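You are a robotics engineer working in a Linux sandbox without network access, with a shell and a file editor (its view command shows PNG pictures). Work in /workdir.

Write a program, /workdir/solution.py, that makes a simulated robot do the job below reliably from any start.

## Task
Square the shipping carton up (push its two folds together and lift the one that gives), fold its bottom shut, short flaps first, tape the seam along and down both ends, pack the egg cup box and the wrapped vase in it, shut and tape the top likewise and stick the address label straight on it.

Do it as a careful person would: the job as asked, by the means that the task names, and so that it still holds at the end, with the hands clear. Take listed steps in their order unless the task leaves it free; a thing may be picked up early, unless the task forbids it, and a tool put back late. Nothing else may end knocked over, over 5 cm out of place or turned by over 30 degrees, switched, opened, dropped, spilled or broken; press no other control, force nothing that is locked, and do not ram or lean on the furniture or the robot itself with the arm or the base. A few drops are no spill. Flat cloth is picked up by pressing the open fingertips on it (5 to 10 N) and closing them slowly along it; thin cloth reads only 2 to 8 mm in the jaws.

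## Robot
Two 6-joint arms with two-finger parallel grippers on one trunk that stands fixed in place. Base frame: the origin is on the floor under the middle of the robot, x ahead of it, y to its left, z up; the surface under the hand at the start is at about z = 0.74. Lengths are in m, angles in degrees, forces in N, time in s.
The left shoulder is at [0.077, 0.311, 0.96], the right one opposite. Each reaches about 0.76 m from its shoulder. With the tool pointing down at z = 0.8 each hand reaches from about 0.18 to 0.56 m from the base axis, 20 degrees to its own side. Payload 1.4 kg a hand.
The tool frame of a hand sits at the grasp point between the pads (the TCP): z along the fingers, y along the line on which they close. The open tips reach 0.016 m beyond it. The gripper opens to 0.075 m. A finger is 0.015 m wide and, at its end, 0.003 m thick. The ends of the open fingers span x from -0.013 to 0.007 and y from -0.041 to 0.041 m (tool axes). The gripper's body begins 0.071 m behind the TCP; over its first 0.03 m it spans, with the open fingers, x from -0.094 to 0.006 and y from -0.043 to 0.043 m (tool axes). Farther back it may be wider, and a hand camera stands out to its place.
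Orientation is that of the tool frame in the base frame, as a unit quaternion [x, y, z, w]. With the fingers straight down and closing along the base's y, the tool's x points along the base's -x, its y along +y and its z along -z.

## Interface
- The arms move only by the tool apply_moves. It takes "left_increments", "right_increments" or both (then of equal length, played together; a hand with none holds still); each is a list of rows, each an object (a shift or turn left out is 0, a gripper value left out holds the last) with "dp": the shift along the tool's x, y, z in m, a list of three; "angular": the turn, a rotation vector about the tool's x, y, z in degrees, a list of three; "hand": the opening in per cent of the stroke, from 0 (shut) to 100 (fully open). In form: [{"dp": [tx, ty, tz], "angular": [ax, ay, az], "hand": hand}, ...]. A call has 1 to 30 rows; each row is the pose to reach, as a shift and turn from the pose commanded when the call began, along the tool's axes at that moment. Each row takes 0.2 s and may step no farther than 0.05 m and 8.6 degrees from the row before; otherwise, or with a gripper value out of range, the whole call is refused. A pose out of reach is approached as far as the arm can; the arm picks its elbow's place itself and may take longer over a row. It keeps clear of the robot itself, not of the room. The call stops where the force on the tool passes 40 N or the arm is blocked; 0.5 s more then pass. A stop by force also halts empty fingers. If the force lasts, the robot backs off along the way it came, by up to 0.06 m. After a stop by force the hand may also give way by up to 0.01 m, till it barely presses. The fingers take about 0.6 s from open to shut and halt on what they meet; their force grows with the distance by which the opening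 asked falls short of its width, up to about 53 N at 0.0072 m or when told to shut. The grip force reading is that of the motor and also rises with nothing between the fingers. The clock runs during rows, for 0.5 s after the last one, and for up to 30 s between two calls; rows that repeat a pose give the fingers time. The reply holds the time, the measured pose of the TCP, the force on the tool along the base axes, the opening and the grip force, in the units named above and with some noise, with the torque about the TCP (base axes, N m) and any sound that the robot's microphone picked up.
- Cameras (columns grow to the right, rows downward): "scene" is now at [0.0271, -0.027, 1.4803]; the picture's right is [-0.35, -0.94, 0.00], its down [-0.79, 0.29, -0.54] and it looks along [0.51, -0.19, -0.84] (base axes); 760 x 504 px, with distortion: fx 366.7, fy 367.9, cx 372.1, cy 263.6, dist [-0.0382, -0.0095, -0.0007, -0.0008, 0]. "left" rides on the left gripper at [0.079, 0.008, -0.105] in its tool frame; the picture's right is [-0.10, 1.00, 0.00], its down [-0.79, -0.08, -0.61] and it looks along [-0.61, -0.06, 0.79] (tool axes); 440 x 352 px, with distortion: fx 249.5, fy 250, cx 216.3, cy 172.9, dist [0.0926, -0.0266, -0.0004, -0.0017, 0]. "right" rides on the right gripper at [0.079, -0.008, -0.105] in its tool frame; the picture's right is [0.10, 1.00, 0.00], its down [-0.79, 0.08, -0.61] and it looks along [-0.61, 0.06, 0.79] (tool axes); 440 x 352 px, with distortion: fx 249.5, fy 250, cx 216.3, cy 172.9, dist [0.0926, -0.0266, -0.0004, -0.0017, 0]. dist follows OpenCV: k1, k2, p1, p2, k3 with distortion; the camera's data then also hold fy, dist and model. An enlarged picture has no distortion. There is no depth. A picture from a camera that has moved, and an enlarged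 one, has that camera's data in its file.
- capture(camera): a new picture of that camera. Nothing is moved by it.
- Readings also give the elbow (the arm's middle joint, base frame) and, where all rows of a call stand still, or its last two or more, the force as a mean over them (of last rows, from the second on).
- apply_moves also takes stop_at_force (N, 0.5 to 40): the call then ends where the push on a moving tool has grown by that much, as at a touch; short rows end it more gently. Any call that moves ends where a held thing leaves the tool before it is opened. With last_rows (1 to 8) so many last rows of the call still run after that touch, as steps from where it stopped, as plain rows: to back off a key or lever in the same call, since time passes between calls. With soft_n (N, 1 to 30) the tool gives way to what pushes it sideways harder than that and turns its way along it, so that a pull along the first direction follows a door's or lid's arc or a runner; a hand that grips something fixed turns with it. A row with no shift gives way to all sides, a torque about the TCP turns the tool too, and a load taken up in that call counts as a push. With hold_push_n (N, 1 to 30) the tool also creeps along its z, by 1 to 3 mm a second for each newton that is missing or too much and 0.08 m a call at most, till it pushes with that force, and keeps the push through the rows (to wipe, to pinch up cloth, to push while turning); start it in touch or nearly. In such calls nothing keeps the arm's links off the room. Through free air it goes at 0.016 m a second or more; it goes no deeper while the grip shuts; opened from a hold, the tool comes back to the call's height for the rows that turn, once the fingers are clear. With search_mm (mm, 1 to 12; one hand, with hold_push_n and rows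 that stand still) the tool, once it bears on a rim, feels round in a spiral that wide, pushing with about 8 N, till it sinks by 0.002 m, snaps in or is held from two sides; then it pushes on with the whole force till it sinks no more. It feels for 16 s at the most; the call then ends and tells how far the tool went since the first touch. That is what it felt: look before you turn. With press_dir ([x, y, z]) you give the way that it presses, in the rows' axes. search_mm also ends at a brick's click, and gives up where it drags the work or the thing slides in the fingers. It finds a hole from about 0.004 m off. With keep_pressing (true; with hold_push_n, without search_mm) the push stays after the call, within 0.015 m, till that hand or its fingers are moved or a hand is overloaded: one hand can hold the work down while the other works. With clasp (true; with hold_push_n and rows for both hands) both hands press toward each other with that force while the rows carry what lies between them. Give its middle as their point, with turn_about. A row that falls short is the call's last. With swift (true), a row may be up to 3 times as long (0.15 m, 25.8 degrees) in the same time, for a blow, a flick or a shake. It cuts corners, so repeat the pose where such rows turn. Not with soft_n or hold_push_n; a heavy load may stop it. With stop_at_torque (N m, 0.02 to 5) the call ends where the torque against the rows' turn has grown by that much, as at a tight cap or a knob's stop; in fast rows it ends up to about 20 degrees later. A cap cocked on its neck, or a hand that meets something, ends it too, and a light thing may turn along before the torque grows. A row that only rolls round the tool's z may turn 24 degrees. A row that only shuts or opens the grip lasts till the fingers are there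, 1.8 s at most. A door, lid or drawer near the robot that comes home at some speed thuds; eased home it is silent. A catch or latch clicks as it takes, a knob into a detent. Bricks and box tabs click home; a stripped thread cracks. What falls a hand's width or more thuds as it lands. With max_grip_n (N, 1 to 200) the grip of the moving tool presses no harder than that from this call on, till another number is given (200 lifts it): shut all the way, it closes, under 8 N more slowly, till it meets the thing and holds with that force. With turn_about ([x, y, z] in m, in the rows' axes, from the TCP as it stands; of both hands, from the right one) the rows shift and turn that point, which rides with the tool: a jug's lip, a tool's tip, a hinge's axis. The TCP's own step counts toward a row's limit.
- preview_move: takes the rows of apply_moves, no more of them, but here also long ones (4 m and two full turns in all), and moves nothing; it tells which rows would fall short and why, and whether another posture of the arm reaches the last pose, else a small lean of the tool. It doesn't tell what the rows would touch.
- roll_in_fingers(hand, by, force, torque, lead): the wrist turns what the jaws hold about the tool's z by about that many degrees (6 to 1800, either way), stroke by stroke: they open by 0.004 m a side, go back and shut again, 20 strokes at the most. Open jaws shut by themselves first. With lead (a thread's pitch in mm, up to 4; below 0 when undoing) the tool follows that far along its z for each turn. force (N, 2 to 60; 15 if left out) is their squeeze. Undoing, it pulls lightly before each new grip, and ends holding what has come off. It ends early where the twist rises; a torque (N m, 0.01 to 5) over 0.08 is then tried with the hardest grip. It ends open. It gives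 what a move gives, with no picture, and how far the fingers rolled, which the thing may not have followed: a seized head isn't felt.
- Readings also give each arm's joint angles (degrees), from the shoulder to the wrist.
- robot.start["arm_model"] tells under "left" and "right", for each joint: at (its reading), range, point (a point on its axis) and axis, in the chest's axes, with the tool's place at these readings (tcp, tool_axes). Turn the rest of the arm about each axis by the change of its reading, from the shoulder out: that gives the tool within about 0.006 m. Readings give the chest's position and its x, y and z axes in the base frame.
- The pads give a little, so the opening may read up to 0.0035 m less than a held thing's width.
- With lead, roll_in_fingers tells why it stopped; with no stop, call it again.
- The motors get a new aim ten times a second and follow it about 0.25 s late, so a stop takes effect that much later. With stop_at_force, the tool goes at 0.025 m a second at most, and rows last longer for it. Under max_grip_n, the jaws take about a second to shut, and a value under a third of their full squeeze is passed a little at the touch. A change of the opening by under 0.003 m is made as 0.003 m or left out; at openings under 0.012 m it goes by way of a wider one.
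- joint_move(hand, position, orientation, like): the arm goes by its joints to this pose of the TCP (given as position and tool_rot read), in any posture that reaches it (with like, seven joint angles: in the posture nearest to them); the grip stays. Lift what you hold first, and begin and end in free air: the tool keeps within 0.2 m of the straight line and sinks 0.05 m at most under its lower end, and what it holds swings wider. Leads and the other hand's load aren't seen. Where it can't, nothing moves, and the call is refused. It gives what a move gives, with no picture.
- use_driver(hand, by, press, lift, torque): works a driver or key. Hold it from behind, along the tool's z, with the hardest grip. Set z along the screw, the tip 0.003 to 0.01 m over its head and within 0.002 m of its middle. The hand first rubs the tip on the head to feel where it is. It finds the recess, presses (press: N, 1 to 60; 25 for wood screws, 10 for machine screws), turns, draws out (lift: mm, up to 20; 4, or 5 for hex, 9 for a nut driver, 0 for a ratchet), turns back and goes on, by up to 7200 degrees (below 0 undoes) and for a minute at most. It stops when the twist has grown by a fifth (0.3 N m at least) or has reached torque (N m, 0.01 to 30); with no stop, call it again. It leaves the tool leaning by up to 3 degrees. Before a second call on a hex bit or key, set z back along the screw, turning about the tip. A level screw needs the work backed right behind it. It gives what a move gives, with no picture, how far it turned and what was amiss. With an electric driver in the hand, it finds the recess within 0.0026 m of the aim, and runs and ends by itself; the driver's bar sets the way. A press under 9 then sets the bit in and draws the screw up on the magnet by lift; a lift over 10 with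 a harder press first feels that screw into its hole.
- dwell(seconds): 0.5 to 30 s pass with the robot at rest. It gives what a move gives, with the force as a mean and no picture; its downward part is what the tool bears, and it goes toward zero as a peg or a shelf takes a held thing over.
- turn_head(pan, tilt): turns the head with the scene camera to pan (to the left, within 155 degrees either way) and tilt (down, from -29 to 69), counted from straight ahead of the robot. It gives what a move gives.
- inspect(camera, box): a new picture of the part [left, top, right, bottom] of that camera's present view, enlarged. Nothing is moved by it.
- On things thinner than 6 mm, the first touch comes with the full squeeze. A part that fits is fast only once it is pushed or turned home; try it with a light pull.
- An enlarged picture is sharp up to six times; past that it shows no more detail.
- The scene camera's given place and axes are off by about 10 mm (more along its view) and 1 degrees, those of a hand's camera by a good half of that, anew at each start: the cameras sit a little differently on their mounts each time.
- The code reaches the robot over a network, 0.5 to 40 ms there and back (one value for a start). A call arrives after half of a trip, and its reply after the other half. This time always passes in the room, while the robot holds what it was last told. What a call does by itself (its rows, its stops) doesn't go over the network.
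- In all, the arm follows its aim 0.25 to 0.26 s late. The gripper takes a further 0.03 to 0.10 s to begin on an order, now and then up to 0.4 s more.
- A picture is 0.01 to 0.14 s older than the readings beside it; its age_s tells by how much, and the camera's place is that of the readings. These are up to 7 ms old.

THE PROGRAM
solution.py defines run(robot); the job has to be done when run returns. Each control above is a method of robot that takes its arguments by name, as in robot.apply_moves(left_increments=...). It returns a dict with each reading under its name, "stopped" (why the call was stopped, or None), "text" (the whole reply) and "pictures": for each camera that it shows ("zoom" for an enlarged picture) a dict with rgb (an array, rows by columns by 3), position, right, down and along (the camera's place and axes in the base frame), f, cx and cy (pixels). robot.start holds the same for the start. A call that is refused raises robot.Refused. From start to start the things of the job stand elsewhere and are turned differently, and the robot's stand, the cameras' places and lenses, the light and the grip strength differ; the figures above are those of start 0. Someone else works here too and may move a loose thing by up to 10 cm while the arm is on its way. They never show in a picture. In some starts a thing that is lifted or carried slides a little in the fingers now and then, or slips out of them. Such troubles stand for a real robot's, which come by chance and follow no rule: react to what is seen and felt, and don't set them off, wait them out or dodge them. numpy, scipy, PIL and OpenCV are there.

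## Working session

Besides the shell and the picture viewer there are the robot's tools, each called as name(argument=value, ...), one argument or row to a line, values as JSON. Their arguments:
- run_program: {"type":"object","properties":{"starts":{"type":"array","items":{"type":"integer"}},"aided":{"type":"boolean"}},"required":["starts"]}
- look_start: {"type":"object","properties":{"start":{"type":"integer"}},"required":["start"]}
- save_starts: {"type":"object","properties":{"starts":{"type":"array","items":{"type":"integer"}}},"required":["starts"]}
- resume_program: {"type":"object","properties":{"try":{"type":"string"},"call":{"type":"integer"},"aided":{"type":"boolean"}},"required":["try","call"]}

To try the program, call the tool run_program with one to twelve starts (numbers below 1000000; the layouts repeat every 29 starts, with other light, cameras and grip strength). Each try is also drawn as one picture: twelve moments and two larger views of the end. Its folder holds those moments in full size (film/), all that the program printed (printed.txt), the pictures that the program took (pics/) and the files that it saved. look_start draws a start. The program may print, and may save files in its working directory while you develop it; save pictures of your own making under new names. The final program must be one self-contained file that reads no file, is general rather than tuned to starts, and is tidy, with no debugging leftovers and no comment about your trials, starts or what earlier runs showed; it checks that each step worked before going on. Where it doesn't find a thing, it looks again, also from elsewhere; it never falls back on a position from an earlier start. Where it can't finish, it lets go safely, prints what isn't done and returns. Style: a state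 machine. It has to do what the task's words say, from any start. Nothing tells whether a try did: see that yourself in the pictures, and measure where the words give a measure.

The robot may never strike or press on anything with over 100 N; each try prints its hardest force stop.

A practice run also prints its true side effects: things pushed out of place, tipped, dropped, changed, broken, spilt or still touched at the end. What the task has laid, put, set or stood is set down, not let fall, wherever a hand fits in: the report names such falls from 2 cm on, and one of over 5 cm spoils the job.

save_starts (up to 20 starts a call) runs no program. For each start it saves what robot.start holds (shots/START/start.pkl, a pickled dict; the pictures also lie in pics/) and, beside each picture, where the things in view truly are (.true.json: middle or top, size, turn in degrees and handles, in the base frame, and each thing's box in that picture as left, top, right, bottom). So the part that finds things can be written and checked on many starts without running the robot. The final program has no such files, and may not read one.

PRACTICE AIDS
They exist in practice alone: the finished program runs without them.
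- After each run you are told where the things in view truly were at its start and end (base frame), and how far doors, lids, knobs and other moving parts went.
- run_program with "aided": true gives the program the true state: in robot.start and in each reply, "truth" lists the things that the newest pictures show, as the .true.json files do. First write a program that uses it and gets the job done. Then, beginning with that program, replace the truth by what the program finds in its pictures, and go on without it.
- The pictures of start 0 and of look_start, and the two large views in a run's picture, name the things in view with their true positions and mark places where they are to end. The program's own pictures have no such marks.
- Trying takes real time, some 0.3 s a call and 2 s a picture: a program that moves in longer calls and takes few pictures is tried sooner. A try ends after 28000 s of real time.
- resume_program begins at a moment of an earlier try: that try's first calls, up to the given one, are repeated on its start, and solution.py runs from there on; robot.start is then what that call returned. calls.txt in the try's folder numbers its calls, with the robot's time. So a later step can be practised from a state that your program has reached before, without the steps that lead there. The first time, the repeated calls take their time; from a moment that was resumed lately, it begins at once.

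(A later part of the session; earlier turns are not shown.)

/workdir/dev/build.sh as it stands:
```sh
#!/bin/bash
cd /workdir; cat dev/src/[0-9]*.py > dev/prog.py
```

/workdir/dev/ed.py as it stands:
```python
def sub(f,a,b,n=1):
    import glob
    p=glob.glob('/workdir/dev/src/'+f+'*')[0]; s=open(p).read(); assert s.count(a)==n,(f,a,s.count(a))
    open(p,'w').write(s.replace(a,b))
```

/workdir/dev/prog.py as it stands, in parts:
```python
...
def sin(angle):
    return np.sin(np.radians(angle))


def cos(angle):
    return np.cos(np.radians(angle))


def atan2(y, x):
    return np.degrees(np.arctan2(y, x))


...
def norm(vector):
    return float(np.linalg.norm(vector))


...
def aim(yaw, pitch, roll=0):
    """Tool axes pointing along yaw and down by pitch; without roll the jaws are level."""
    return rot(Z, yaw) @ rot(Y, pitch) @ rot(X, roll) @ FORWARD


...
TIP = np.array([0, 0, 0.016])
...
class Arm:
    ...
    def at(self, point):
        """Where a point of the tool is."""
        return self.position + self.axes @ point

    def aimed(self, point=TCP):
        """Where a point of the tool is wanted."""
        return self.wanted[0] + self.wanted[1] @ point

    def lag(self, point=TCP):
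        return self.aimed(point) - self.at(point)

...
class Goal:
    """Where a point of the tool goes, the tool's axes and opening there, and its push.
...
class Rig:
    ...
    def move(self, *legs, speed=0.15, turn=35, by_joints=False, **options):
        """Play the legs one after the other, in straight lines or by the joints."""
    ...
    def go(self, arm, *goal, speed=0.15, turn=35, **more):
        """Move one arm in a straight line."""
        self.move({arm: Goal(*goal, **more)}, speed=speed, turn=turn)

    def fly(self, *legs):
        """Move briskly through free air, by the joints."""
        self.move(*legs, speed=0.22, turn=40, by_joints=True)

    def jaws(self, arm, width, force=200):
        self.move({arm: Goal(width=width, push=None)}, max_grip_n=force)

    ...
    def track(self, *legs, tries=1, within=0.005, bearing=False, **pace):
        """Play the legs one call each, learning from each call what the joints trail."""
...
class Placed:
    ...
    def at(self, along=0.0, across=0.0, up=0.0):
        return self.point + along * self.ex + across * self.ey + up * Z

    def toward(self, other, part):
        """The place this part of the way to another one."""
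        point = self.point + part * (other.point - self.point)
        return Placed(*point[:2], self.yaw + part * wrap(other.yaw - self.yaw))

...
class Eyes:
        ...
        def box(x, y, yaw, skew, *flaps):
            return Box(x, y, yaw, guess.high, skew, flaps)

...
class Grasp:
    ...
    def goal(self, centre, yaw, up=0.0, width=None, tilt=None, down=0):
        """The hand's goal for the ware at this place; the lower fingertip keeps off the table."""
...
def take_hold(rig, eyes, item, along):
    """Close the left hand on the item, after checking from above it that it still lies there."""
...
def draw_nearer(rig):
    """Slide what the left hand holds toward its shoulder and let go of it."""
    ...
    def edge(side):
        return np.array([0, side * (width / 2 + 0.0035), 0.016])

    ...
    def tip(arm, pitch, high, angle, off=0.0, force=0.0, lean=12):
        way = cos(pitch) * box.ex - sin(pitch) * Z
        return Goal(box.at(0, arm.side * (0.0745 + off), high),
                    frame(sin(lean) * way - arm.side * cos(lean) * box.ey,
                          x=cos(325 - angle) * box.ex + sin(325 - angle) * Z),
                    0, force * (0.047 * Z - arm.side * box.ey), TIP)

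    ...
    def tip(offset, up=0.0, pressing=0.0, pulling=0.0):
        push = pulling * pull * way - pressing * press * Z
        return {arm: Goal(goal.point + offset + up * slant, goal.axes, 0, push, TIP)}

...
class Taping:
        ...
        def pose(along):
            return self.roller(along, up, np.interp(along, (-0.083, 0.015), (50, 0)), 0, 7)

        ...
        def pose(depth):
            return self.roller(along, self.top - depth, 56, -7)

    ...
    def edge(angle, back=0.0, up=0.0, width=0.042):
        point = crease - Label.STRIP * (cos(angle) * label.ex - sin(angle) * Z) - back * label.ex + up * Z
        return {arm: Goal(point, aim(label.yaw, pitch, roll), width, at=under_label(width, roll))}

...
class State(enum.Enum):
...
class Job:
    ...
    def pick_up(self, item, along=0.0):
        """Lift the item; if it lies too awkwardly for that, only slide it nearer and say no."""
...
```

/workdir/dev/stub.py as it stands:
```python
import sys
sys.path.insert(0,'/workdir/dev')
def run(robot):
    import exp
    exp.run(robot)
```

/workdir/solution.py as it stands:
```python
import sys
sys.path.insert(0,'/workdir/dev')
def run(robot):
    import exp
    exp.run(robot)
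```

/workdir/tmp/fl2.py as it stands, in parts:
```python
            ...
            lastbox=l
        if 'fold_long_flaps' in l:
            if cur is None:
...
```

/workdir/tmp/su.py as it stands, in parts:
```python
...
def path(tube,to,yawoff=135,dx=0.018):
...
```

```bash
cd /workdir; for r in 134_start1186 133_start1166 138_start2912 138_start2905 138_start2909 139_start2956; do echo "## $r"; awk '/== FOLD_LONG2/{n++} n==1 && /fold_long_flaps/' runs/$r/trace.txt | tail -n +5 | head -17 | sed 's/fold_long_flaps//; s/ w0.0//g' | cut -c1-150; done
```

```text
## 134_start1186
695 :1686 | l [0.475,0.062,0.899] d[-1,1,0] r0 F[2,0,-1] | r [0.408,-0.076,0.899] d[0,1,0] r0 F[-1,-1,0]
696 :1687 | l [0.471,0.054,0.898] d[-2,-1,-1] r0 F[3,2,1] | r [0.411,-0.07,0.898] d[-1,0,-1] r0 F[-2,-3,0]
697 :1687 | l [0.47,0.05,0.898] d[2,6,0] r1 F[4,6,3] | r [0.415,-0.07,0.889] d[-3,-12,-9] r3 F[-5,-8,2]
698 :1687 | l [0.469,0.048,0.898] d[2,4,0] r1 F[2,7,2] | r [0.415,-0.069,0.89] d[-2,-11,-8] r3 F[-4,-8,2]
699 :1687 | l [0.468,0.039,0.893] d[5,6,0] r1 F[2,8,6] | r [0.418,-0.055,0.887] d[-5,-8,-6] r2 F[-6,-11,6]
700 :1687 | l [0.467,0.037,0.893] d[5,5,0] r1 F[3,9,6] | r [0.419,-0.054,0.887] d[-4,-7,-6] r2 F[-8,-13,6]
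701 :1687 | l [0.469,0.029,0.885] d[11,5,1] r3 F[4,7,5] | r [0.428,-0.043,0.882] d[1,-4,-2] r1 F[-6,-11,6]
702 :1687 | l [0.466,0.025,0.882] d[8,1,-2] r2 F[5,5,5] | r [0.428,-0.043,0.883] d[1,-4,-1] r1 F[-3,-10,5]
703 :1687 | l [0.42,0.003,0.864] d[-35,-16,-10] r7 F[2,0,1] | r [0.432,-0.012,0.885] d[2,21,11] r5 F[0,-4,3]
704 :1687 | l [0.426,0.011,0.862] d[-29,-7,-12] r6 F[-2,0,0] | r [0.425,-0.012,0.876] d[-5,21,2] r5 F[0,0,0]
705 :1687 | l [0.448,0.017,0.863] d[-6,1,-1] r2 F[-4,1,2] | r [0.426,-0.029,0.862] d[-5,2,-2] r1 F[-1,0,1]
706 :1687 | l [0.454,0.016,0.863] d[0,0,-1] r0 F[-2,0,3] | r [0.431,-0.03,0.865] d[1,1,1] r0 F[0,0,1]
707 :1687 | l [0.458,0.015,0.863] d[4,-1,8] r1 F[-4,0,7] | r [0.428,-0.037,0.848] d[-3,-7,-7] r2 F[-1,0,1]
708 :1687 | l [0.459,0.014,0.861] d[5,-2,6] r2 F[-4,-1,6] | r [0.429,-0.036,0.85] d[-2,-5,-5] r1 F[-1,0,1]
709 :1689 | l [0.459,0.014,0.855] d[5,-2,2] r2 F[-2,-2,8] | r [0.424,-0.04,0.839] d[-7,-9,-14] r3 F[0,0,1]
711 :1693 | l [0.497,0.098,0.942] d[3,0,-1] r1 F[-2,0,0] | r [0.393,-0.11,0.949] d[2,2,6] r1 F[0,2,0]
712 :1694 | l [0.331,0.359,1.002] d[1,-1,2] r1 F[1,1,1] | r [0.333,-0.362,1.0] d[3,-2,0] r1 F[0,0,-1]
## 133_start1166
511 :1684 | l [0.481,0.099,0.908] d[1,0,0] r0 F[2,0,-1] | r [0.389,-0.103,0.91] d[1,1,2] r0 F[0,0,1]
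512 :1685 | l [0.475,0.071,0.898] d[-4,-2,-1] r1 F[2,0,-1] | r [0.403,-0.085,0.899] d[-3,1,0] r0 F[0,-1,-1]
513 :1685 | l [0.474,0.064,0.898] d[0,1,-1] r0 F[2,0,0] | r [0.407,-0.078,0.897] d[-3,-2,-2] r1 F[0,-1,0]
514 :1686 | l [0.471,0.058,0.899] d[0,1,0] r0 F[4,3,0] | r [0.412,-0.067,0.897] d[-1,2,-2] r0 F[-2,-4,1]
515 :1686 | l [0.468,0.051,0.898] d[2,6,0] r1 F[4,6,1] | r [0.417,-0.065,0.892] d[-1,-7,-6] r1 F[-5,-8,2]
516 :1686 | l [0.468,0.05,0.897] d[2,5,-1] r1 F[3,8,2] | r [0.417,-0.064,0.893] d[-1,-6,-5] r2 F[-4,-8,1]
517 :1686 | l [0.465,0.04,0.893] d[4,6,0] r2 F[3,9,6] | r [0.421,-0.055,0.89] d[-3,-8,-3] r2 F[-8,-11,6]
518 :1686 | l [0.464,0.039,0.892] d[3,5,-1] r2 F[3,10,4] | r [0.421,-0.054,0.889] d[-2,-7,-4] r2 F[-7,-10,7]
519 :1686 | l [0.463,0.029,0.885] d[7,3,1] r2 F[4,7,4] | r [0.43,-0.042,0.881] d[3,-3,-3] r1 F[-4,-8,5]
520 :1686 | l [0.462,0.027,0.882] d[5,1,-2] r2 F[4,7,4] | r [0.43,-0.041,0.881] d[3,-2,-3] r1 F[0,-7,2]
521 :1686 | l [0.459,0.022,0.876] d[5,3,2] r1 F[5,6,6] | r [0.432,-0.037,0.876] d[2,-5,2] r1 F[-1,-9,6]
522 :1686 | l [0.449,0.015,0.872] d[-5,-5,-2] r1 F[4,4,5] | r [0.431,-0.035,0.874] d[1,-2,0] r0 F[-1,-9,5]
523 :1686 | l [0.425,0.0,0.869] d[-28,-17,5] r7 F[1,2,9] | r [0.429,-0.025,0.875] d[-2,5,11] r1 F[-7,-11,13]
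524 :1686 | l [0.435,0.008,0.868] d[-18,-10,4] r5 F[-3,4,11] | r [0.437,-0.02,0.875] d[6,10,11] r4 F[-4,-6,10]
525 :1686 | l [0.438,0.01,0.866] d[-15,-7,11] r5 F[-8,5,19] | r [0.438,-0.021,0.874] d[7,9,19] r4 F[-7,-7,15]
526 :1686 | l [0.444,0.011,0.865] d[-9,-7,10] r4 F[-10,7,22] | r [0.443,-0.021,0.873] d[12,9,18] r5 F[-6,-7,17]
527 :1688 | l [0.444,0.01,0.864] d[-9,-7,11] r4 F[-10,9,25] | r [0.443,-0.022,0.871] d[12,8,18] r5 F[-7,-7,20]
## 138_start2912
632 :1716 | l [0.475,0.069,0.899] d[-3,0,0] r1 F[2,0,0] | r [0.402,-0.091,0.894] d[-1,-3,-5] r1 F[-2,-2,0]
633 :1716 | l [0.474,0.06,0.899] d[1,0,0] r0 F[3,-1,0] | r [0.404,-0.08,0.897] d[-3,-1,-2] r1 F[-1,-1,0]
634 :1717 | l [0.469,0.053,0.898] d[-1,0,-1] r0 F[4,2,0] | r [0.409,-0.072,0.899] d[-1,0,0] r0 F[-2,-4,1]
635 :1717 | l [0.465,0.046,0.897] d[1,4,-1] r1 F[4,5,2] | r [0.414,-0.062,0.897] d[-2,-1,-1] r0 F[-4,-6,2]
636 :1717 | l [0.466,0.043,0.893] d[7,12,0] r2 F[2,9,5] | r [0.422,-0.062,0.887] d[1,-13,-6] r3 F[-6,-9,5]
637 :1717 | l [0.466,0.04,0.892] d[7,9,-1] r2 F[1,12,6] | r [0.422,-0.061,0.887] d[1,-11,-6] r3 F[-2,-9,2]
638 :1717 | l [0.474,0.037,0.884] d[19,14,0] r4 F[3,13,10] | r [0.423,-0.058,0.885] d[-2,-17,1] r3 F[-11,-15,13]
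639 :1717 | l [0.469,0.031,0.882] d[14,8,-2] r4 F[6,10,6] | r [0.426,-0.047,0.876] d[1,-6,-8] r2 F[-2,-9,5]
640 :1717 | l [0.42,-0.009,0.865] d[-33,-26,-9] r8 F[4,3,3] | r [0.408,-0.005,0.863] d[-20,30,-11] r8 F[-1,-3,0]
641 :1717 | l [0.417,0.001,0.858] d[-36,-16,-16] r8 F[0,1,-1] | r [0.42,-0.02,0.874] d[-7,16,0] r4 F[0,0,-2]
642 :1717 | l [0.44,0.014,0.857] d[-11,0,-7] r3 F[1,0,0] | r [0.425,-0.034,0.858] d[-3,-1,-6] r1 F[-1,0,1]
643 :1717 | l [0.447,0.017,0.858] d[-5,3,-6] r2 F[2,-1,0] | r [0.428,-0.036,0.86] d[0,-2,-4] r1 F[1,1,-1]
644 :1717 | l [0.45,0.019,0.85] d[-1,4,-5] r1 F[0,0,1] | r [0.427,-0.036,0.853] d[-2,-3,-2] r1 F[-1,1,2]
645 :1717 | l [0.45,0.016,0.851] d[-1,2,-4] r1 F[-1,1,0] | r [0.428,-0.035,0.853] d[0,-2,-2] r0 F[-1,0,2]
646 :1719 | l [0.448,0.018,0.844] d[-3,4,-9] r2 F[0,0,2] | r [0.429,-0.033,0.851] d[0,0,-2] r0 F[-1,2,5]
648 :1723 | l [0.491,0.098,0.941] d[1,2,-2] r0 F[-2,0,0] | r [0.392,-0.113,0.946] d[2,2,3] r1 F[1,2,0]
649 :1724 | l [0.331,0.358,1.003] d[1,-2,3] r1 F[1,0,1] | r [0.332,-0.363,1.001] d[2,-3,1] r1 F[0,-1,-2]
## 138_start2905
500 :1715 | r [0.383,-0.101,0.91] d[0,1,2] r1 F[1,1,0]
501 :1716 | l [0.477,0.072,0.9] d[0,-2,1] r0 F[3,-1,-1] | r [0.4,-0.086,0.895] d[-1,-3,-4] r1 F[-1,-1,-1]
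502 :1716 | l [0.473,0.065,0.899] d[0,1,0] r0 F[3,0,0] | r [0.406,-0.075,0.899] d[0,-1,0] r0 F[-2,-2,0]
503 :1717 | l [0.47,0.061,0.899] d[1,4,0] r1 F[4,3,1] | r [0.408,-0.071,0.897] d[-2,-4,-2] r1 F[-4,-6,1]
504 :1717 | l [0.47,0.06,0.899] d[1,3,0] r1 F[3,4,2] | r [0.408,-0.07,0.897] d[-1,-3,-2] r1 F[-5,-6,0]
505 :1717 | l [0.467,0.05,0.897] d[3,4,-1] r1 F[4,7,2] | r [0.413,-0.061,0.896] d[-2,-5,-2] r1 F[-7,-9,4]
506 :1717 | l [0.467,0.049,0.897] d[3,3,-1] r1 F[4,6,2] | r [0.414,-0.06,0.895] d[-1,-4,-3] r1 F[-7,-10,5]
507 :1717 | l [0.463,0.041,0.893] d[5,6,0] r2 F[5,7,2] | r [0.419,-0.05,0.892] d[-1,-4,-1] r1 F[-8,-10,7]
508 :1717 | l [0.462,0.04,0.892] d[4,5,-1] r1 F[3,7,1] | r [0.419,-0.047,0.891] d[-1,-2,-2] r1 F[-7,-10,8]
509 :1717 | l [0.457,0.029,0.883] d[3,3,-1] r1 F[4,7,3] | r [0.423,-0.036,0.881] d[0,1,-3] r1 F[-5,-8,5]
510 :1717 | l [0.455,0.023,0.875] d[3,2,1] r1 F[4,6,5] | r [0.426,-0.031,0.871] d[-1,0,-3] r1 F[-4,-6,6]
511 :1717 | l [0.437,0.004,0.868] d[-14,-15,4] r3 F[0,0,4] | r [0.43,-0.019,0.869] d[2,10,5] r2 F[-1,-1,5]
512 :1717 | l [0.432,0.001,0.867] d[-18,-18,3] r5 F[0,-1,6] | r [0.431,-0.022,0.869] d[3,7,5] r2 F[0,0,5]
513 :1717 | l [0.434,0.003,0.865] d[-16,-16,10] r5 F[-4,-4,9] | r [0.434,-0.028,0.866] d[7,0,11] r2 F[0,-1,9]
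514 :1717 | l [0.435,0.004,0.864] d[-15,-15,9] r5 F[-8,-5,11] | r [0.433,-0.027,0.865] d[5,2,10] r2 F[-1,-2,10]
515 :1719 | l [0.475,0.039,0.854] d[25,21,1] r6 F[0,0,11] | r [0.428,-0.024,0.855] d[0,4,2] r1 F[0,0,10]
517 :1723 | l [0.491,0.101,0.944] d[1,1,1] r1 F[-3,0,-1] | r [0.39,-0.108,0.948] d[2,3,5] r1 F[2,2,0]
## 138_start2909
528 :1715 | l [0.478,0.101,0.91] d[0,1,1] r0 F[-2,0,1] | r [0.382,-0.102,0.908] d[0,0,0] r0 F[0,0,0]
529 :1716 | l [0.473,0.074,0.897] d[-2,0,-2] r1 F[2,0,1] | r [0.398,-0.086,0.892] d[-3,-2,-7] r1 F[-1,-2,0]
530 :1716 | l [0.472,0.066,0.898] d[1,1,-1] r1 F[2,1,1] | r [0.406,-0.074,0.899] d[0,0,0] r0 F[0,-1,0]
531 :1717 | l [0.47,0.062,0.898] d[2,4,-1] r1 F[4,4,0] | r [0.406,-0.069,0.896] d[-3,-2,-3] r0 F[-3,-4,1]
532 :1717 | l [0.467,0.053,0.897] d[5,6,-1] r2 F[5,6,2] | r [0.41,-0.063,0.894] d[-4,-7,-4] r2 F[-5,-8,4]
533 :1717 | l [0.466,0.052,0.897] d[4,5,-1] r2 F[4,6,0] | r [0.411,-0.062,0.894] d[-3,-6,-4] r2 F[-7,-8,3]
534 :1717 | l [0.462,0.043,0.894] d[5,7,1] r1 F[5,7,2] | r [0.418,-0.05,0.89] d[-1,-5,-3] r1 F[-8,-10,7]
535 :1717 | l [0.461,0.041,0.893] d[4,5,0] r1 F[4,9,5] | r [0.418,-0.049,0.89] d[-1,-4,-3] r1 F[-7,-9,7]
536 :1717 | l [0.454,0.026,0.882] d[1,-1,-2] r1 F[4,7,4] | r [0.423,-0.037,0.881] d[0,-1,-3] r0 F[-5,-8,6]
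537 :1717 | l [0.451,0.02,0.875] d[0,-2,1] r0 F[4,4,3] | r [0.425,-0.032,0.871] d[-1,-1,-3] r1 F[-5,-7,5]
538 :1717 | l [0.432,0.002,0.866] d[-17,-17,2] r4 F[0,0,5] | r [0.43,-0.017,0.871] d[3,12,7] r3 F[0,-2,4]
539 :1717 | l [0.437,0.012,0.861] d[-13,-8,-3] r3 F[1,0,5] | r [0.431,-0.018,0.871] d[4,10,7] r3 F[0,1,4]
540 :1717 | l [0.45,0.02,0.857] d[1,1,2] r0 F[0,0,6] | r [0.43,-0.026,0.859] d[3,2,4] r1 F[-1,-1,6]
541 :1717 | l [0.452,0.02,0.857] d[3,1,2] r1 F[0,1,6] | r [0.428,-0.027,0.857] d[1,1,2] r1 F[0,0,8]
542 :1719 | l [0.453,0.02,0.856] d[4,1,3] r1 F[-1,-1,8] | r [0.427,-0.027,0.855] d[0,0,2] r1 F[0,1,8]
544 :1723 | l [0.49,0.101,0.943] d[2,0,0] r1 F[-2,0,0] | r [0.391,-0.108,0.948] d[3,3,5] r1 F[1,1,0]
545 :1724 | l [0.33,0.358,1.003] d[0,-2,3] r1 F[1,1,1] | r [0.332,-0.362,1.001] d[2,-2,1] r1 F[0,0,-1]
## 139_start2956
507 :1732 | l [0.482,0.099,0.91] d[-1,0,2] r0 F[0,0,0] | r [0.386,-0.103,0.907] d[0,-1,-1] r0 F[-2,0,0]
508 :1733 | l [0.481,0.074,0.902] d[1,0,3] r0 F[3,0,0] | r [0.402,-0.086,0.895] d[-3,-3,-4] r1 F[0,-1,-1]
509 :1733 | l [0.476,0.064,0.901] d[0,0,2] r0 F[2,0,1] | r [0.408,-0.077,0.897] d[-1,-2,-2] r1 F[-2,-1,0]
510 :1734 | l [0.473,0.06,0.899] d[1,3,0] r1 F[2,4,0] | r [0.411,-0.067,0.898] d[-1,0,-1] r0 F[-3,-4,-1]
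511 :1734 | l [0.472,0.057,0.898] d[5,10,0] r2 F[4,8,3] | r [0.415,-0.058,0.896] d[-3,-2,-2] r0 F[-6,-6,3]
512 :1734 | l [0.471,0.053,0.898] d[4,7,0] r1 F[4,9,2] | r [0.416,-0.057,0.895] d[-2,-1,-3] r1 F[-4,-6,2]
513 :1734 | l [0.47,0.044,0.896] d[9,9,3] r2 F[2,11,7] | r [0.421,-0.05,0.89] d[-2,-5,-3] r1 F[-9,-8,7]
514 :1734 | l [0.469,0.042,0.895] d[8,6,2] r2 F[3,13,7] | r [0.422,-0.049,0.89] d[-2,-4,-3] r1 F[-8,-9,6]
515 :1734 | l [0.472,0.037,0.893] d[15,10,9] r3 F[3,15,9] | r [0.426,-0.047,0.888] d[-1,-10,4] r2 F[-13,-13,14]
516 :1734 | l [0.447,0.009,0.876] d[-10,-18,-8] r3 F[4,3,4] | r [0.429,-0.036,0.875] d[2,1,-9] r1 F[-4,-7,6]
517 :1734 | l [0.418,0.003,0.867] d[-37,-18,-7] r8 F[1,1,4] | r [0.431,-0.024,0.879] d[1,7,5] r2 F[-5,-7,9]
518 :1734 | l [0.423,0.007,0.867] d[-32,-14,-7] r7 F[-2,0,3] | r [0.432,-0.024,0.879] d[2,7,5] r2 F[-4,-4,7]
519 :1734 | l [0.433,0.013,0.866] d[-21,-6,2] r5 F[-7,1,9] | r [0.439,-0.019,0.878] d[8,9,14] r3 F[-1,-4,8]
520 :1734 | l [0.434,0.013,0.865] d[-19,-6,1] r5 F[-9,2,13] | r [0.439,-0.02,0.877] d[8,9,13] r3 F[1,0,7]
521 :1734 | l [0.483,0.036,0.847] d[30,18,-8] r8 F[-2,-2,6] | r [0.398,-0.054,0.809] d[-33,-25,-46] r11 F[0,0,1]
522 :1734 | l [0.479,0.032,0.85] d[25,14,-5] r7 F[2,-2,2] | r [0.421,-0.037,0.84] d[-10,-9,-15] r4 F[0,0,0]
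523 :1736 | l [0.478,0.033,0.85] d[25,14,-3] r6 F[3,-2,3] | r [0.422,-0.036,0.842] d[-9,-8,-11] r3 F[-1,0,0]
```

```bash
cd /workdir; cp -r dev/src tmp/src_139; cat > tmp/e1.py <<'E'
import sys; sys.path.insert(0,'dev')
from ed import sub
# long flaps
sub('60', '''    """Fold both long flaps down on the short ones; how far above the hinges the higher tip stayed."""
    def tips(inward, up, force=0.0):
        angle = max(0, atan2(inward, up))
        return {arm: Goal(box.at(0, arm.side * (0.075 + 0.002 * cos(angle) - inward), box.high + 0.003 + up),
                          aim(box.yaw - 48 * arm.side, 35), 0,
                          -force * (arm.side * cos(angle) * box.ey + sin(angle) * Z), TIP) for arm in rig.arms}
''', '''    """Fold both long flaps down on the short ones; how far above the hinges the higher tip stayed.

    They bind on the short flaps' edges for a part of the way, so the push is fitted as they go.
    """
    def tips(inward, up, forces=(0, 0)):
        angle = max(0, atan2(inward, up))
        return {arm: Goal(box.at(0, arm.side * (0.075 + 0.002 * cos(angle) - inward), box.high + 0.003 + up),
                          aim(box.yaw - 56 * arm.side, 35), 0,
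                          -force * (arm.side * cos(angle) * box.ey + sin(angle) * Z), TIP)
                for arm, force in zip(rig.arms, forces)}
''')
sub('60', '''    rig.track(tips(0.008, 0.046, 3), tips(0.02, 0.045, 5), tips(0.032, 0.04, 5.5), tips(0.041, 0.031, 5.5),
              tips(0.047, 0.021, 5.5), tips(0.049, 0.011, 5.5), tips(0.049, 0.002, 6), tries=2, speed=0.04)
    rig.move(tips(0.049, 0, 8))
''', '''    rig.move(tips(0.008, 0.046, (3, 3)), speed=0.04)
    forces = np.array([5.0, 5.0])
    for inward, up in ((0.02, 0.045), (0.032, 0.04), (0.041, 0.031), (0.047, 0.021), (0.049, 0.011), (0.049, 0.002)):
        for _ in range(3):
            rig.move(tips(inward, up, forces), speed=0.04)
            missing = np.array([arm.missing_push(TIP) for arm in rig.arms])
            forces = np.clip(forces + 0.9 * missing, 3, 20)
            if np.abs(missing).max() < 1.2:
                break
    rig.move(tips(0.049, 0, np.clip(forces + 2, 8, 10)))
''')
sub('60', "tips(0.046, 0.012, 2)", "tips(0.046, 0.012, (2, 2))")
sub('20', '''    def spare_lead(self''', '''    def missing_push(self, point):
        """How much harder this point of the tool has to push to get where it is wanted."""
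        wrench = self.wrench / norm(self.wrench[:3])
        torques = self.torques(self.joints, wrench)
        return self.lag(point) @ wrench[:3] / (torques @ np.radians(torques / self.STIFFNESS))

    def spare_lead(self''')
# swing
sub('60', '''    def tips(part, off=0.0, press=0.0, up=0.0):
        place = box.toward(to, part)
        return {arm: Goal(place.at(0, arm.side * (0.0765 + off), box.high - 0.05 + up),
                          aim(place.yaw - 58 * arm.side, 45, -70 * arm.side), 0, -arm.side * press * place.ey, TIP)
                for arm in rig.arms}

''', '''    def tip(arm, yaw, pitch, part, off=0.0, press=0.0, up=0.0):
        place = box.toward(to, part)
        return Goal(place.at(0, arm.side * (0.0765 + off), box.high - 0.05 + up),
                    aim(place.yaw - yaw * arm.side, pitch, -70 * arm.side), 0, -arm.side * press * place.ey, TIP)

    def room(arm, stance):
        goals = [tip(arm, *stance, part, *pose) for part in (0, 1) for pose in ((), (0.05, 0, 0.1))]
        return min(4, *(arm.room(goal.point, goal.axes, TIP) for goal in goals))

    def tips(*pose):
        return {arm: tip(arm, *stance, *pose) for arm, stance in stances.items()}

    choices = (58, 45), (50, 45), (42, 45), (42, 35), (34, 35), (26, 35), (70, 45)
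    stances = {arm: max(choices, key=lambda stance: room(arm, stance)) for arm in rig.arms}
''')
# wares centred again, caged drag
sub('50', '''def plan_grasp(arm, item, along):
    """The most upright grasp of the item that the arm reaches, at best this far along it, and the hand's yaw."""
    choices = itertools.product(range(0, 46, 5), range(-44, 45, 4), (along, -0.02, 0.02))
    for choice in sorted(choices, key=lambda choice: choice[0] + 3 * abs(choice[1]) + 700 * abs(choice[2] - along)):''',
'''def plan_grasp(arm, item):
    """The most upright grasp of the item that the arm reaches, and the hand's yaw."""
    choices = itertools.product(range(0, 46, 5), range(-44, 45, 4), (0, -0.02, 0.02))
    for choice in sorted(choices, key=lambda choice: choice[0] + 3 * abs(choice[1]) + 700 * abs(choice[2])):''')
sub('50', "def take_hold(rig, eyes, item, along):", "def take_hold(rig, eyes, item):")
sub('50', "plan_grasp(arm, item, along)", "plan_grasp(arm, item)")
sub('50', "self.loose, self.firm = ware.size[1] + 0.014, abs(tilt) <= 20", "self.loose, self.firm = ware.size[1] + 0.014, abs(tilt) <= (12 if ware.chamfer else 20)")
sub('50', '''    rig.jaws(arm, 0, force=20 if grasp.firm else 6)
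''', '''    if grasp.firm:
        rig.jaws(arm, 0, force=20)
    else:
        rig.jaws(arm, item.ware.size[1] + 0.005, force=6)
''')
sub('50', '''    """Close the left hand on the item, after checking from above it that it still lies there."""''',
 '''    """Close the left hand on the item, after checking from above it that it still lies there.

    A hand that is tilted far would squeeze the item out, so it only closes round it.
    """''')
sub('50', '''def draw_nearer(rig):''', '''def draw_nearer(rig, grasp):''')
sub('50', '''    rig.track(*[{arm: Goal(arm.aimed() + far * way, push=0.7 * way - Z)} for far in (0.03, 0.06, 0.09)],
              speed=0.05, bearing=True)''', '''    far = 0.015 + 0.003 * abs(grasp.tilt)
    rig.track(*[{arm: Goal(arm.aimed() + part * far * way, push=way - 1.5 * Z)} for part in (0.25, 0.5, 0.75, 1)],
              speed=0.05, bearing=True)''')
sub('90', "def pick_up(self, item, along=0.0):", "def pick_up(self, item):")
sub('90', "take_hold(self.rig, self.eyes, item, along)", "take_hold(self.rig, self.eyes, item)")
sub('90', "draw_nearer(self.rig)", "draw_nearer(self.rig, self.grasp)")
sub('90', '''        """Take a ware off its middle, so that in the carton it leaves one short flap room to bend far in."""
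''', '')
sub('90', "self.pick_up(item, 0.016)", "self.pick_up(item)")
# label
sub('80', '''def peel_label(rig, eyes, label):
    """Lift the label's overhanging end with one finger, pinch it and peel the rest off the feeder.

    Tells which way the hand is rolled.
    """
''', '''def label_stance(arm, label):
    """The hand's pitch and roll for taking the label."""
    def room(pitch, roll):
        return min(arm.room(label.centre - 0.07 * label.ex + up * Z, aim(label.yaw, pitch, roll)) for up in (0, 0.09))

    return max(itertools.product((40, 45, 50, 55), (90, -90)),
               key=lambda pose: min(room(*pose), 12) - abs(pose[0] - 43) / 5 - pose[1] / 900)


def peel_label(rig, eyes, label, pitch, roll):
    """Lift the label's overhanging end with one finger, pinch it and peel the rest off the feeder.

    The jolt of the fingers meeting can end a move; the pinch is then finished by another.
    """
''')
sub('80', '''    def room(pitch, roll):
        return min(arm.room(label.centre - 0.07 * label.ex + up * Z, aim(label.yaw, pitch, roll)) for up in (0, 0.09))

    pitch, roll = max(itertools.product((40, 45, 50, 55), (90, -90)),
                      key=lambda pose: min(room(*pose), 12) - abs(pose[0] - 43) / 5 - pose[1] / 900)
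    rig.fly(edge(0, 0, 0.09))''', '''    rig.fly(edge(0, 0, 0.09))''')
sub('80', '''    rig.move(*[edge(pitch * 0.9, width=width) for width in (0.03, 0.02, 0.01, 0)], speed=0.02, max_grip_n=20)
''', '''    try:
        rig.move(*[edge(pitch * 0.9, width=width) for width in (0.03, 0.02, 0.01, 0)], speed=0.02, max_grip_n=20)
    except Trouble:
        rig.jaws(arm, 0, force=20)
''')
sub('80', '''speed=0.08)
    return roll
''', '''speed=0.08)
''')
sub('90', '''        self.label_roll = peel_label(rig, eyes, label)
''', '''        pitch, self.label_roll = label_stance(rig.right, label)
        peel_label(rig, eyes, label, pitch, self.label_roll)
''')
sub('90', '''    AFTER_TROUBLE = {State.OPEN_UP: State.SQUARE, **dict.fromkeys((State.TAKE_GUN, *TIED_BY_TAPE), State.REACH_GUN)}''',
 '''    AFTER_TROUBLE = {State.OPEN_UP: State.SQUARE, State.TAKE_LABEL: State.STICK_LABEL,
                     **dict.fromkeys((State.TAKE_GUN, *TIED_BY_TAPE), State.REACH_GUN)}''')
sub('90', '''        rig = self.rig
        rig.fly({rig.right: Goal([0.3, 0.02, 1.04]''', '''        rig = self.rig
        if not self.label_roll:
            return State.TAKE_LABEL
        rig.fly({rig.right: Goal([0.3, 0.02, 1.04]''')
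E
python3 tmp/e1.py; sh dev/build.sh; python3 dev/unused.py; ls runs/139_start2956/ck*.state | tr '\n' ' '; grep -n "== FOLD_LONG2\|== FOLD_SHORT2" runs/139_start29*/trace.txt | awk -F: '!s[$1 $3]++' | grep LONG | head -20; cat dev/exp.py | head -120
```

```text
def run
local shape part
local shape part
long lines []
runs/139_start2956/ck039_CLEAR_47.6.state runs/139_start2956/ck062_CLEAR_71.8.state runs/139_start2956/ck086_DRAW_IN_102.7.state runs/139_start2956/ck101_OPEN_UP_118.2.state runs/139_start2956/ck122_SQUARE_146.1.state runs/139_start2956/ck149_SQUARE_213.6.state runs/139_start2956/ck152_STAND_UP_215.3.state runs/139_start2956/ck168_STAND_UP_240.6.state runs/139_start2956/ck171_FOLD_SHORT_242.0.state runs/139_start2956/ck195_FOLD_LONG_283.8.state runs/139_start2956/ck229_REACH_GUN_338.7.state runs/139_start2956/ck243_REACH_GUN_360.8.state runs/139_start2956/ck249_TAKE_GUN_367.2.state runs/139_start2956/ck265_SET_GUN_394.3.state runs/139_start2956/ck280_TAPE_UP_413.3.state runs/139_start2956/ck290_TAPE_ALONG_422.8.state runs/139_start2956/ck306_TAPE_OVER_446.6.state runs/139_start2956/ck314_TAPE_DOWN_454.0.state runs/139_start2956/ck323_CUT_TAPE_462.0.state runs/139_start2956/ck329_CHECK_TAPE_467.8.state runs/139_start2956/ck339_LAY_GUN_483.8.state runs/139_start2956/ck355_TURN_OVER_514.5.state runs/139_start2956/ck387_TURN_OVER_566.5.state runs/139_start2956/ck391_FETCH2_568.0.state runs/139_start2956/ck406_PACK2_581.7.state runs/139_start2956/ck419_FETCH2_599.8.state runs/139_start2956/ck436_PACK2_616.2.state runs/139_start2956/ck450_FETCH2_635.6.state runs/139_start2956/ck456_FOLD_SHORT2_639.2.state runs/139_start2956/ck490_FOLD_LONG2_701.7.state runs/139_start2956/ck529_FOLD_LONG2_759.4.state runs/139_start2956/ck536_FOLD_LONG2_764.9.state runs/139_start2956/ck543_FOLD_LONG2_770.3.state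 runs/139_start2956/ck550_FOLD_LONG2_775.8.state runs/139_start2956/ck557_FOLD_LONG2_781.5.state runs/139_start2900/trace.txt:468:== FOLD_LONG2 539
runs/139_start2900/trace.txt:507:== FOLD_LONG2 580
runs/139_start2905/trace.txt:409:== FOLD_LONG2 472
runs/139_start2905/trace.txt:447:== FOLD_LONG2 512
runs/139_start2912/trace.txt:472:== FOLD_LONG2 541
runs/139_start2942/trace.txt:431:== FOLD_LONG2 497
runs/139_start2942/trace.txt:471:== FOLD_LONG2 540
runs/139_start2945/trace.txt:422:== FOLD_LONG2 486
runs/139_start2947/trace.txt:467:== FOLD_LONG2 536
runs/139_start2950/trace.txt:449:== FOLD_LONG2 515
runs/139_start2950/trace.txt:492:== FOLD_LONG2 561
runs/139_start2953/trace.txt:450:== FOLD_LONG2 518
runs/139_start2953/trace.txt:487:== FOLD_LONG2 557
runs/139_start2953/trace.txt:494:== FOLD_LONG2 564
runs/139_start2953/trace.txt:501:== FOLD_LONG2 571
runs/139_start2953/trace.txt:508:== FOLD_LONG2 578
runs/139_start2953/trace.txt:515:== FOLD_LONG2 585
runs/139_start2956/trace.txt:423:== FOLD_LONG2 490
runs/139_start2956/trace.txt:460:== FOLD_LONG2 529
runs/139_start2956/trace.txt:467:== FOLD_LONG2 536
"dev driver: checkpoints, trace, snapshots"
import sys, time, glob, traceback, json
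import prog
from prog import *
from harness import *
CFG=json.load(open('/workdir/dev/cfg.json'))
def short(T):
    o=[]; g=lambda n:T.get('shipping carton '+n)
    for n,t in sorted(T.items()):
        if 'now' in t and ('left wall' in n or 'flap' in n and abs(t['now'])>4): o.append(''.join(w[0] for w in n.split()[2:4])+'=%d'%t['now'])
    t=T.get('shipping carton')
    if t: o.append('front %s %d/%d'%(np.round(t['centre'],3).tolist(),t['yaw'],t['tilt']))
    return ' '.join(o)
def true_box(T):
    l,r=(np.array(T[f'shipping carton {s} wall']['centre']) for s in('left','right')); return (l+r)/2,yaw_of(r-l)
class Loose(pickle.Unpickler):
    def find_class(self,m,n):
        if n=='State': return lambda v:State(v) if v in [s.value for s in State] else State[CFG.get('was',{}).get(v,'FETCH')]
        return super().find_class(m,n)
def run(robot):
    px=Proxy(robot); job=None; tr=open('trace.txt','w',buffering=1); T=px.truth
    if robot.start.get('time_s',0)>0:
        key=(robot.start['time_s'],list(robot.start['left_position']))
        for f in sorted(glob.glob('/workdir/runs/*/ck*.state'),key=lambda f:(round(abs(float(f[:-6].split('_')[-1])-key[0]),1),-int(f[14:17])))[:6]:
            try: k,n,t,j=Loose(open(f,'rb')).load()
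            except Exception: continue
            print(f[14:],key[0],np.subtract(k[1],key[1]))
            if np.allclose(k[1],key[1],atol=3e-3) and abs(k[0]-key[0])<3: job=j; px.n=n; T.update(t); job.rig.robot=px; break
        assert job
    else: job=Job(px)
    rig,eyes=job.rig,job.eyes
    if isinstance(rig.sounds,str): rig.sounds=collections.Counter(); job.to_do=list(Step)
    fresh=Job(px)
    for o,f in ((job,fresh),(rig,fresh.rig),(eyes,fresh.eyes),*zip(rig.arms,fresh.rig.arms)):
        for k,v in vars(f).items(): vars(o).setdefault(k,v)
    if eyes.grey is None and hasattr(eyes,'greys'): eyes.grey=eyes.greys['scene']
    def snap(name,P=None,size=0.6):
        if P is None: P=np.array([0.43,0.04,0.85])
        if eyes.pan is None: return
        old=px.last; Eyes.look(eyes,P,size); cv2.imwrite(f's{px.n:03d}_{name}.png',px.last['pictures']['zoom']['rgb'][:,:,::-1])
    move=Rig.move
    def traced(self,*legs,**k):
        fr=[f for f in traceback.extract_stack()[:-1] if f.filename.endswith(('prog.py','<string>'))]; fr=[f for f in fr if f.filename=='<string>' or f.lineno>Path.row.__code__.co_firstlineno+20] or fr
        try: move(self,*legs,**k)
        finally:
            f=fr[-1]; s=f'{px.n} {f.name}:{f.lineno}'
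            for a in rig.arms:
                gs=[leg[a] for leg in legs if a in leg]
                if gs:
                    at=gs[-1].at; s+=f" | {a.name[0]} {np.round(a.at(at),3).tolist()} d{np.round(-a.lag(at)*1000).astype(int).tolist()} r{angle_between(a.axes,a.wanted[1]):.0f} F{np.round(px.last.get(a.name+'_ft_force',0)).astype(int).tolist()} w{a.width*1000:.1f}"
            s=s.replace(', ',',')+(' ~'+px.last['heard'] if px.last.get('heard') else '')
            if f.name in CFG['snap']:
                c=CFG['snap'][f.name]; a=[a for a in rig.arms if any(a in leg for leg in legs)][-1]
                snap(f'{f.name[:8]}{f.lineno}',a.position if c[0]=='hand' else np.array(c[0]),c[1]); s+=' :: '+short(T)+''.join(f" {n[:5]} {np.round(T[n]['centre'],3).tolist()} {T[n]['yaw']:.0f}/{T[n]['tilt']}" for n in c[2:] if n in T)
            print(s,file=tr)
    Rig.move=traced
    def watch(name,show):
        f=getattr(Eyes,name)
        def g(self,*a,**k):
            r=f(self,*a,**k)
            try: s=show(r) if r is not None else None
            except KeyError: s=''
            print(px.n,name,r is not None and hasattr(r,'point') and (np.round(r.point[:2],3).tolist(),round(r.yaw)),s,file=tr); return r
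        setattr(Eyes,name,g)
    def err(n,p,yaw,per=360): t=T[n]; return f"err {((p-t['centre'])[:2]*1000).round().tolist()} {wrap(yaw-t['yaw'],per):.1f}"
    for n in('find_flat','find_tube'): watch(n,lambda r:f'angle {r.angle:.0f} '+err('shipping carton',r.at(0.1),r.yaw)+' '+short(T))
    for n in('find_item','item_under'): watch(n,lambda r:r.ware.name+' '+err(r.ware.name,r.point,r.yaw,180))
    watch('find_label',lambda r:err('address label',r.point,r.yaw-90)); watch('find_gun',lambda r:err('red tape gun',r.at(0.035,0.009),r.yaw+180))
    watch('find_box',lambda r:f'skew {r.skew:.0f} flaps {np.round(r.flaps).tolist()} '+(f"err {((r.point-true_box(T)[0])[:2]*1000).round().tolist()} {wrap(r.yaw-true_box(T)[1],180):.1f} "+short(T) if T else ''))
    def true_held():
        t=T['red tape gun']; a=rig.right; h,c=(a.axes.T@(np.array(p)-a.position) for p in(t['handles'][0],t['centre'])); d=c-h
        sw=atan2(-d[2],d[0]); l=rot(Y,sw).T@h; return f"true out {l[0]+0.129:.3f} deep {h[2]+(l[0])*sin(sw):.3f} swing {sw:.0f}"
    watch('gun_in_hand',lambda r:str(np.round(r.values,3))+(true_held() if 'red tape gun' in T else ''))
    watch('label_in_hand',lambda r:str(np.round(r.values,4)))
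    watch('stands_open',lambda r:str(r)); watch('tape_depth',lambda r:str(r))
    watch('measure_gun',lambda r:err('red tape gun',r.at(0.035,0.009),r.yaw+180))
    watch('measure_label',lambda r:err('address label',r.point,r.yaw-90))
    if CFG.get('script'):
        env=dict(globals(),**locals())
        try: exec(open('/workdir/dev/'+CFG['script']).read(),env)
        except Exception: print(''.join(traceback.format_exc().splitlines(True)[-7:]))
        return
    t0=time.time(); line=''
    try:
      while job.state is not State.DONE and job.tries()<CFG.get('visits',Job.VISITS)+(2 if job.state.name in('CLEAR','SQUARE','TAKE_GUN','TIDY') else 7 if job.state.name in('REACH_GUN',) else 0):
        name=job.state.name+('' if job.bottom_up else '2')
        if name==CFG.get('stop') and line: break
        if line or not px.n:
          if px.n:
            rig.wait(0.5); rig.robot=None
            pickle.dump(((px.last['time_s'],list(px.last['left_position'])),px.n,T,job),open(f"ck{px.n:03d}_{name}_{px.last['time_s']:.1f}.state",'wb')); rig.robot=px
        print('==',name,px.n,file=tr); line+=f' {name}@{px.n}'
        job.step()
        if CFG.get('film'): snap(name,None,0.7)
      if job.state is not State.DONE and not CFG.get('stop'): print('== GIVE_UP',px.n,file=tr); job.give_up()
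    finally:
        print(line,'->',job.state.name,px.n,f'{time.time()-t0:.0f}s',short(T))
        if job.state is State.DONE:
            snap('end',job.box.at(up=0.08),0.35)
            try:
                c,y=true_box(T); l=T['address label']; print('label',((np.array(l['centre'])-c)@rot(Z,y)*1000).round(),round(wrap(l['yaw']+90-y,180)),[s.name for s in job.to_do])
            except KeyError as e: print('no truth',e)
            if CFG.get('far'):
                try:
                    via={rig.left:Goal([0.5,0.3,0.98],aim(-60,10,60),0.075)}
                    rig.fly(via,{rig.left:Goal([0.59,0.18,0.9],aim(-75,0,90),0.075)}); eyes.picture(rig.left); cv2.imwrite('far.png',px.last['pictures']['zoom']['rgb'][:,:,::-1]); rig.fly(via); rig.rest()
                except Trouble as e: print('far',e)
        if CFG.get("away",0): px.turn_head(pan=150,tilt=-20); px.capture(camera='scene')
```

```bash
cd /workdir; sed -i "s/if name==CFG.get('stop') and line: break/if name in CFG.get('stop','').split() and line: break/" dev/exp.py; echo '{"snap":{},"visits":6,"film":1,"away":0,"far":0,"stop":"REACH_GUN2 OPEN_UP"}' > dev/cfg.json; cp dev/stub.py solution.py; ls runs/139_start2908/ck*
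```

```text
runs/139_start2908/ck039_CLEAR_47.6.state
runs/139_start2908/ck061_CLEAR_70.4.state
runs/139_start2908/ck077_CLEAR_91.4.state
runs/139_start2908/ck097_CLEAR_121.1.state
runs/139_start2908/ck119_CLEAR_150.8.state
runs/139_start2908/ck140_CLEAR_181.8.state
runs/139_start2908/ck149_CLEAR_191.3.state
runs/139_start2908/ck158_CLEAR_200.9.state
```

resume_program(
  try="139_start2956",
  call=490,
  aided=true,
)

```text
start 2956: the program ran to its end; ended at 1061 s after 264 calls; force stops 0; side effects: none; picture: runs/140_start2956/film.png
truly, at the start (base frame, m): shipping carton middle [0.437, 0.092, 0.742], turned -99.0 degrees; egg cup box middle [0.449, 0.286, 0.763], turned 144.0 degrees; shipping carton inside top [0.39, 0.099, 0.813], turned -99.0 degrees; wrapped vase middle [0.601, 0.306, 0.762], turned -64.0 degrees; address label middle [0.386, -0.264, 0.815], turned -86.0 degrees; shipping carton back bottom flap middle [0.328, -0.033, 0.751], turned to 0.0 degrees (shut 90.0, open 0.0); shipping carton left bottom flap middle [0.358, 0.135, 0.748], turned to 0.0 degrees (shut 90.0, open 0.0); shipping carton front bottom flap middle [0.349, 0.106, 0.742], turned to 0.0 degrees (shut 90.0, open 0.0); shipping carton left wall middle [0.441, 0.122, 0.748], turned to 2.0 degrees (shut 90.0, open 0.0); shipping carton back wall middle [0.416, -0.046, 0.751], turned to 178.0 degrees (shut 90.0, open 0.0); shipping carton left top flap middle [0.525, 0.109, 0.748], turned to 0.0 degrees (shut 90.0, open 0.0); label feeder middle [0.412, -0.262, 0.777], turned -86.0 degrees; shipping carton front top flap middle [0.525, 0.079, 0.742], turned to 0.0 degrees (shut 90.0, open 0.0); shipping carton back top flap middle [0.503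, -0.06, 0.751], turned to 0.0 degrees (shut 90.0, open 0.0)
truly, at the end (base frame, m): shipping carton middle [0.393, -0.111, 0.795], turned 154.0 degrees; egg cup box middle [0.427, -0.015, 0.77], turned 154.0 degrees; shipping carton inside top [0.424, -0.047, 0.748], turned 154.0 degrees; wrapped vase middle [0.393, -0.074, 0.769], turned -27.0 degrees; address label middle [0.386, -0.264, 0.815], turned -86.0 degrees; label feeder middle [0.412, -0.262, 0.777], turned -86.0 degrees; shipping carton front top flap middle [0.405, -0.086, 0.87], turned to 53.0 degrees (shut 90.0, open 0.0); shipping carton left top flap middle [0.482, -0.076, 0.844], turned to 90.6 degrees (shut 90.0, open 0.0); shipping carton right top flap middle [0.364, -0.017, 0.847], turned to 86.0 degrees (shut 90.0, open 0.0); shipping carton back top flap middle [0.452, 0.018, 0.884], turned to 1.4 degrees (shut 90.0, open 0.0); shipping carton left wall middle [0.515, -0.09, 0.795], turned to 88.6 degrees (shut 90.0, open 0.0); shipping carton front bottom flap middle [0.409, -0.079, 0.742], turned to 90.0 degrees (shut 90.0, open 0.0); shipping carton left bottom flap middle [0.482, -0.076, 0.745], turned to 89.7 degrees (shut 90.0, open 0.0); shipping carton right wall middle [0.331, -0.002, 0.795], turned to 88.6 degrees (shut 90.0, open 0.0); shipping carton back wall middle [0.453, 0.019, 0.795], turned to 91.4 degrees (shut 90.0, open 0.0); shipping carton right bottom flap middle [0.364, -0.017, 0.745], turned to 89.7 degrees (shut 90.0, open 0.0)
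truly, parts that move: shipping carton back bottom flap turns from 90 (shut) to 0 (open) degrees: 0 at the start, -15.5 to 90.4 on the way, 90 at the end; shipping carton left bottom flap turns from 90 (shut) to 0 (open) degrees: 0 at the start, 0 to 150.6 on the way, 89.7 at the end; shipping carton front bottom flap turns from 90 (shut) to 0 (open) degrees: 0 at the start, -0.3 to 90.4 on the way, 90 at the end; shipping carton left wall turns from 90 (shut) to 0 (open) degrees: 2 at the start, 2 to 135.1 on the way, 88.6 at the end; shipping carton back wall turns from 90 (shut) to 0 (open) degrees: 178 at the start, 45 to 178 on the way, 91.4 at the end; shipping carton left top flap turns from 90 (shut) to 0 (open) degrees: 0 at the start, -1.4 to 150.6 on the way, 90.6 at the end; shipping carton front top flap turns from 90 (shut) to 0 (open) degrees: 0 at the start, -1 to 90.4 on the way, 53 at the end; shipping carton back top flap turns from 90 (shut) to 0 (open) degrees: 0 at the start, -1.3 to 13.6 on the way, 1.4 at the end
139_start2956/ck490_FOLD_LONG2_701.7.state 701.7 [0. 0. 0.]
 FOLD_LONG2@490 FOLD_LONG2@535 FOLD_LONG2@580 FOLD_LONG2@623 FOLD_LONG2@667 FOLD_LONG2@711 -> FOLD_LONG 754 557s bb=90 fb=90 ft=53 lb=89 lt=90 lw=88 rb=89 rt=86 front [0.393, -0.111, 0.795] 154/90
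```

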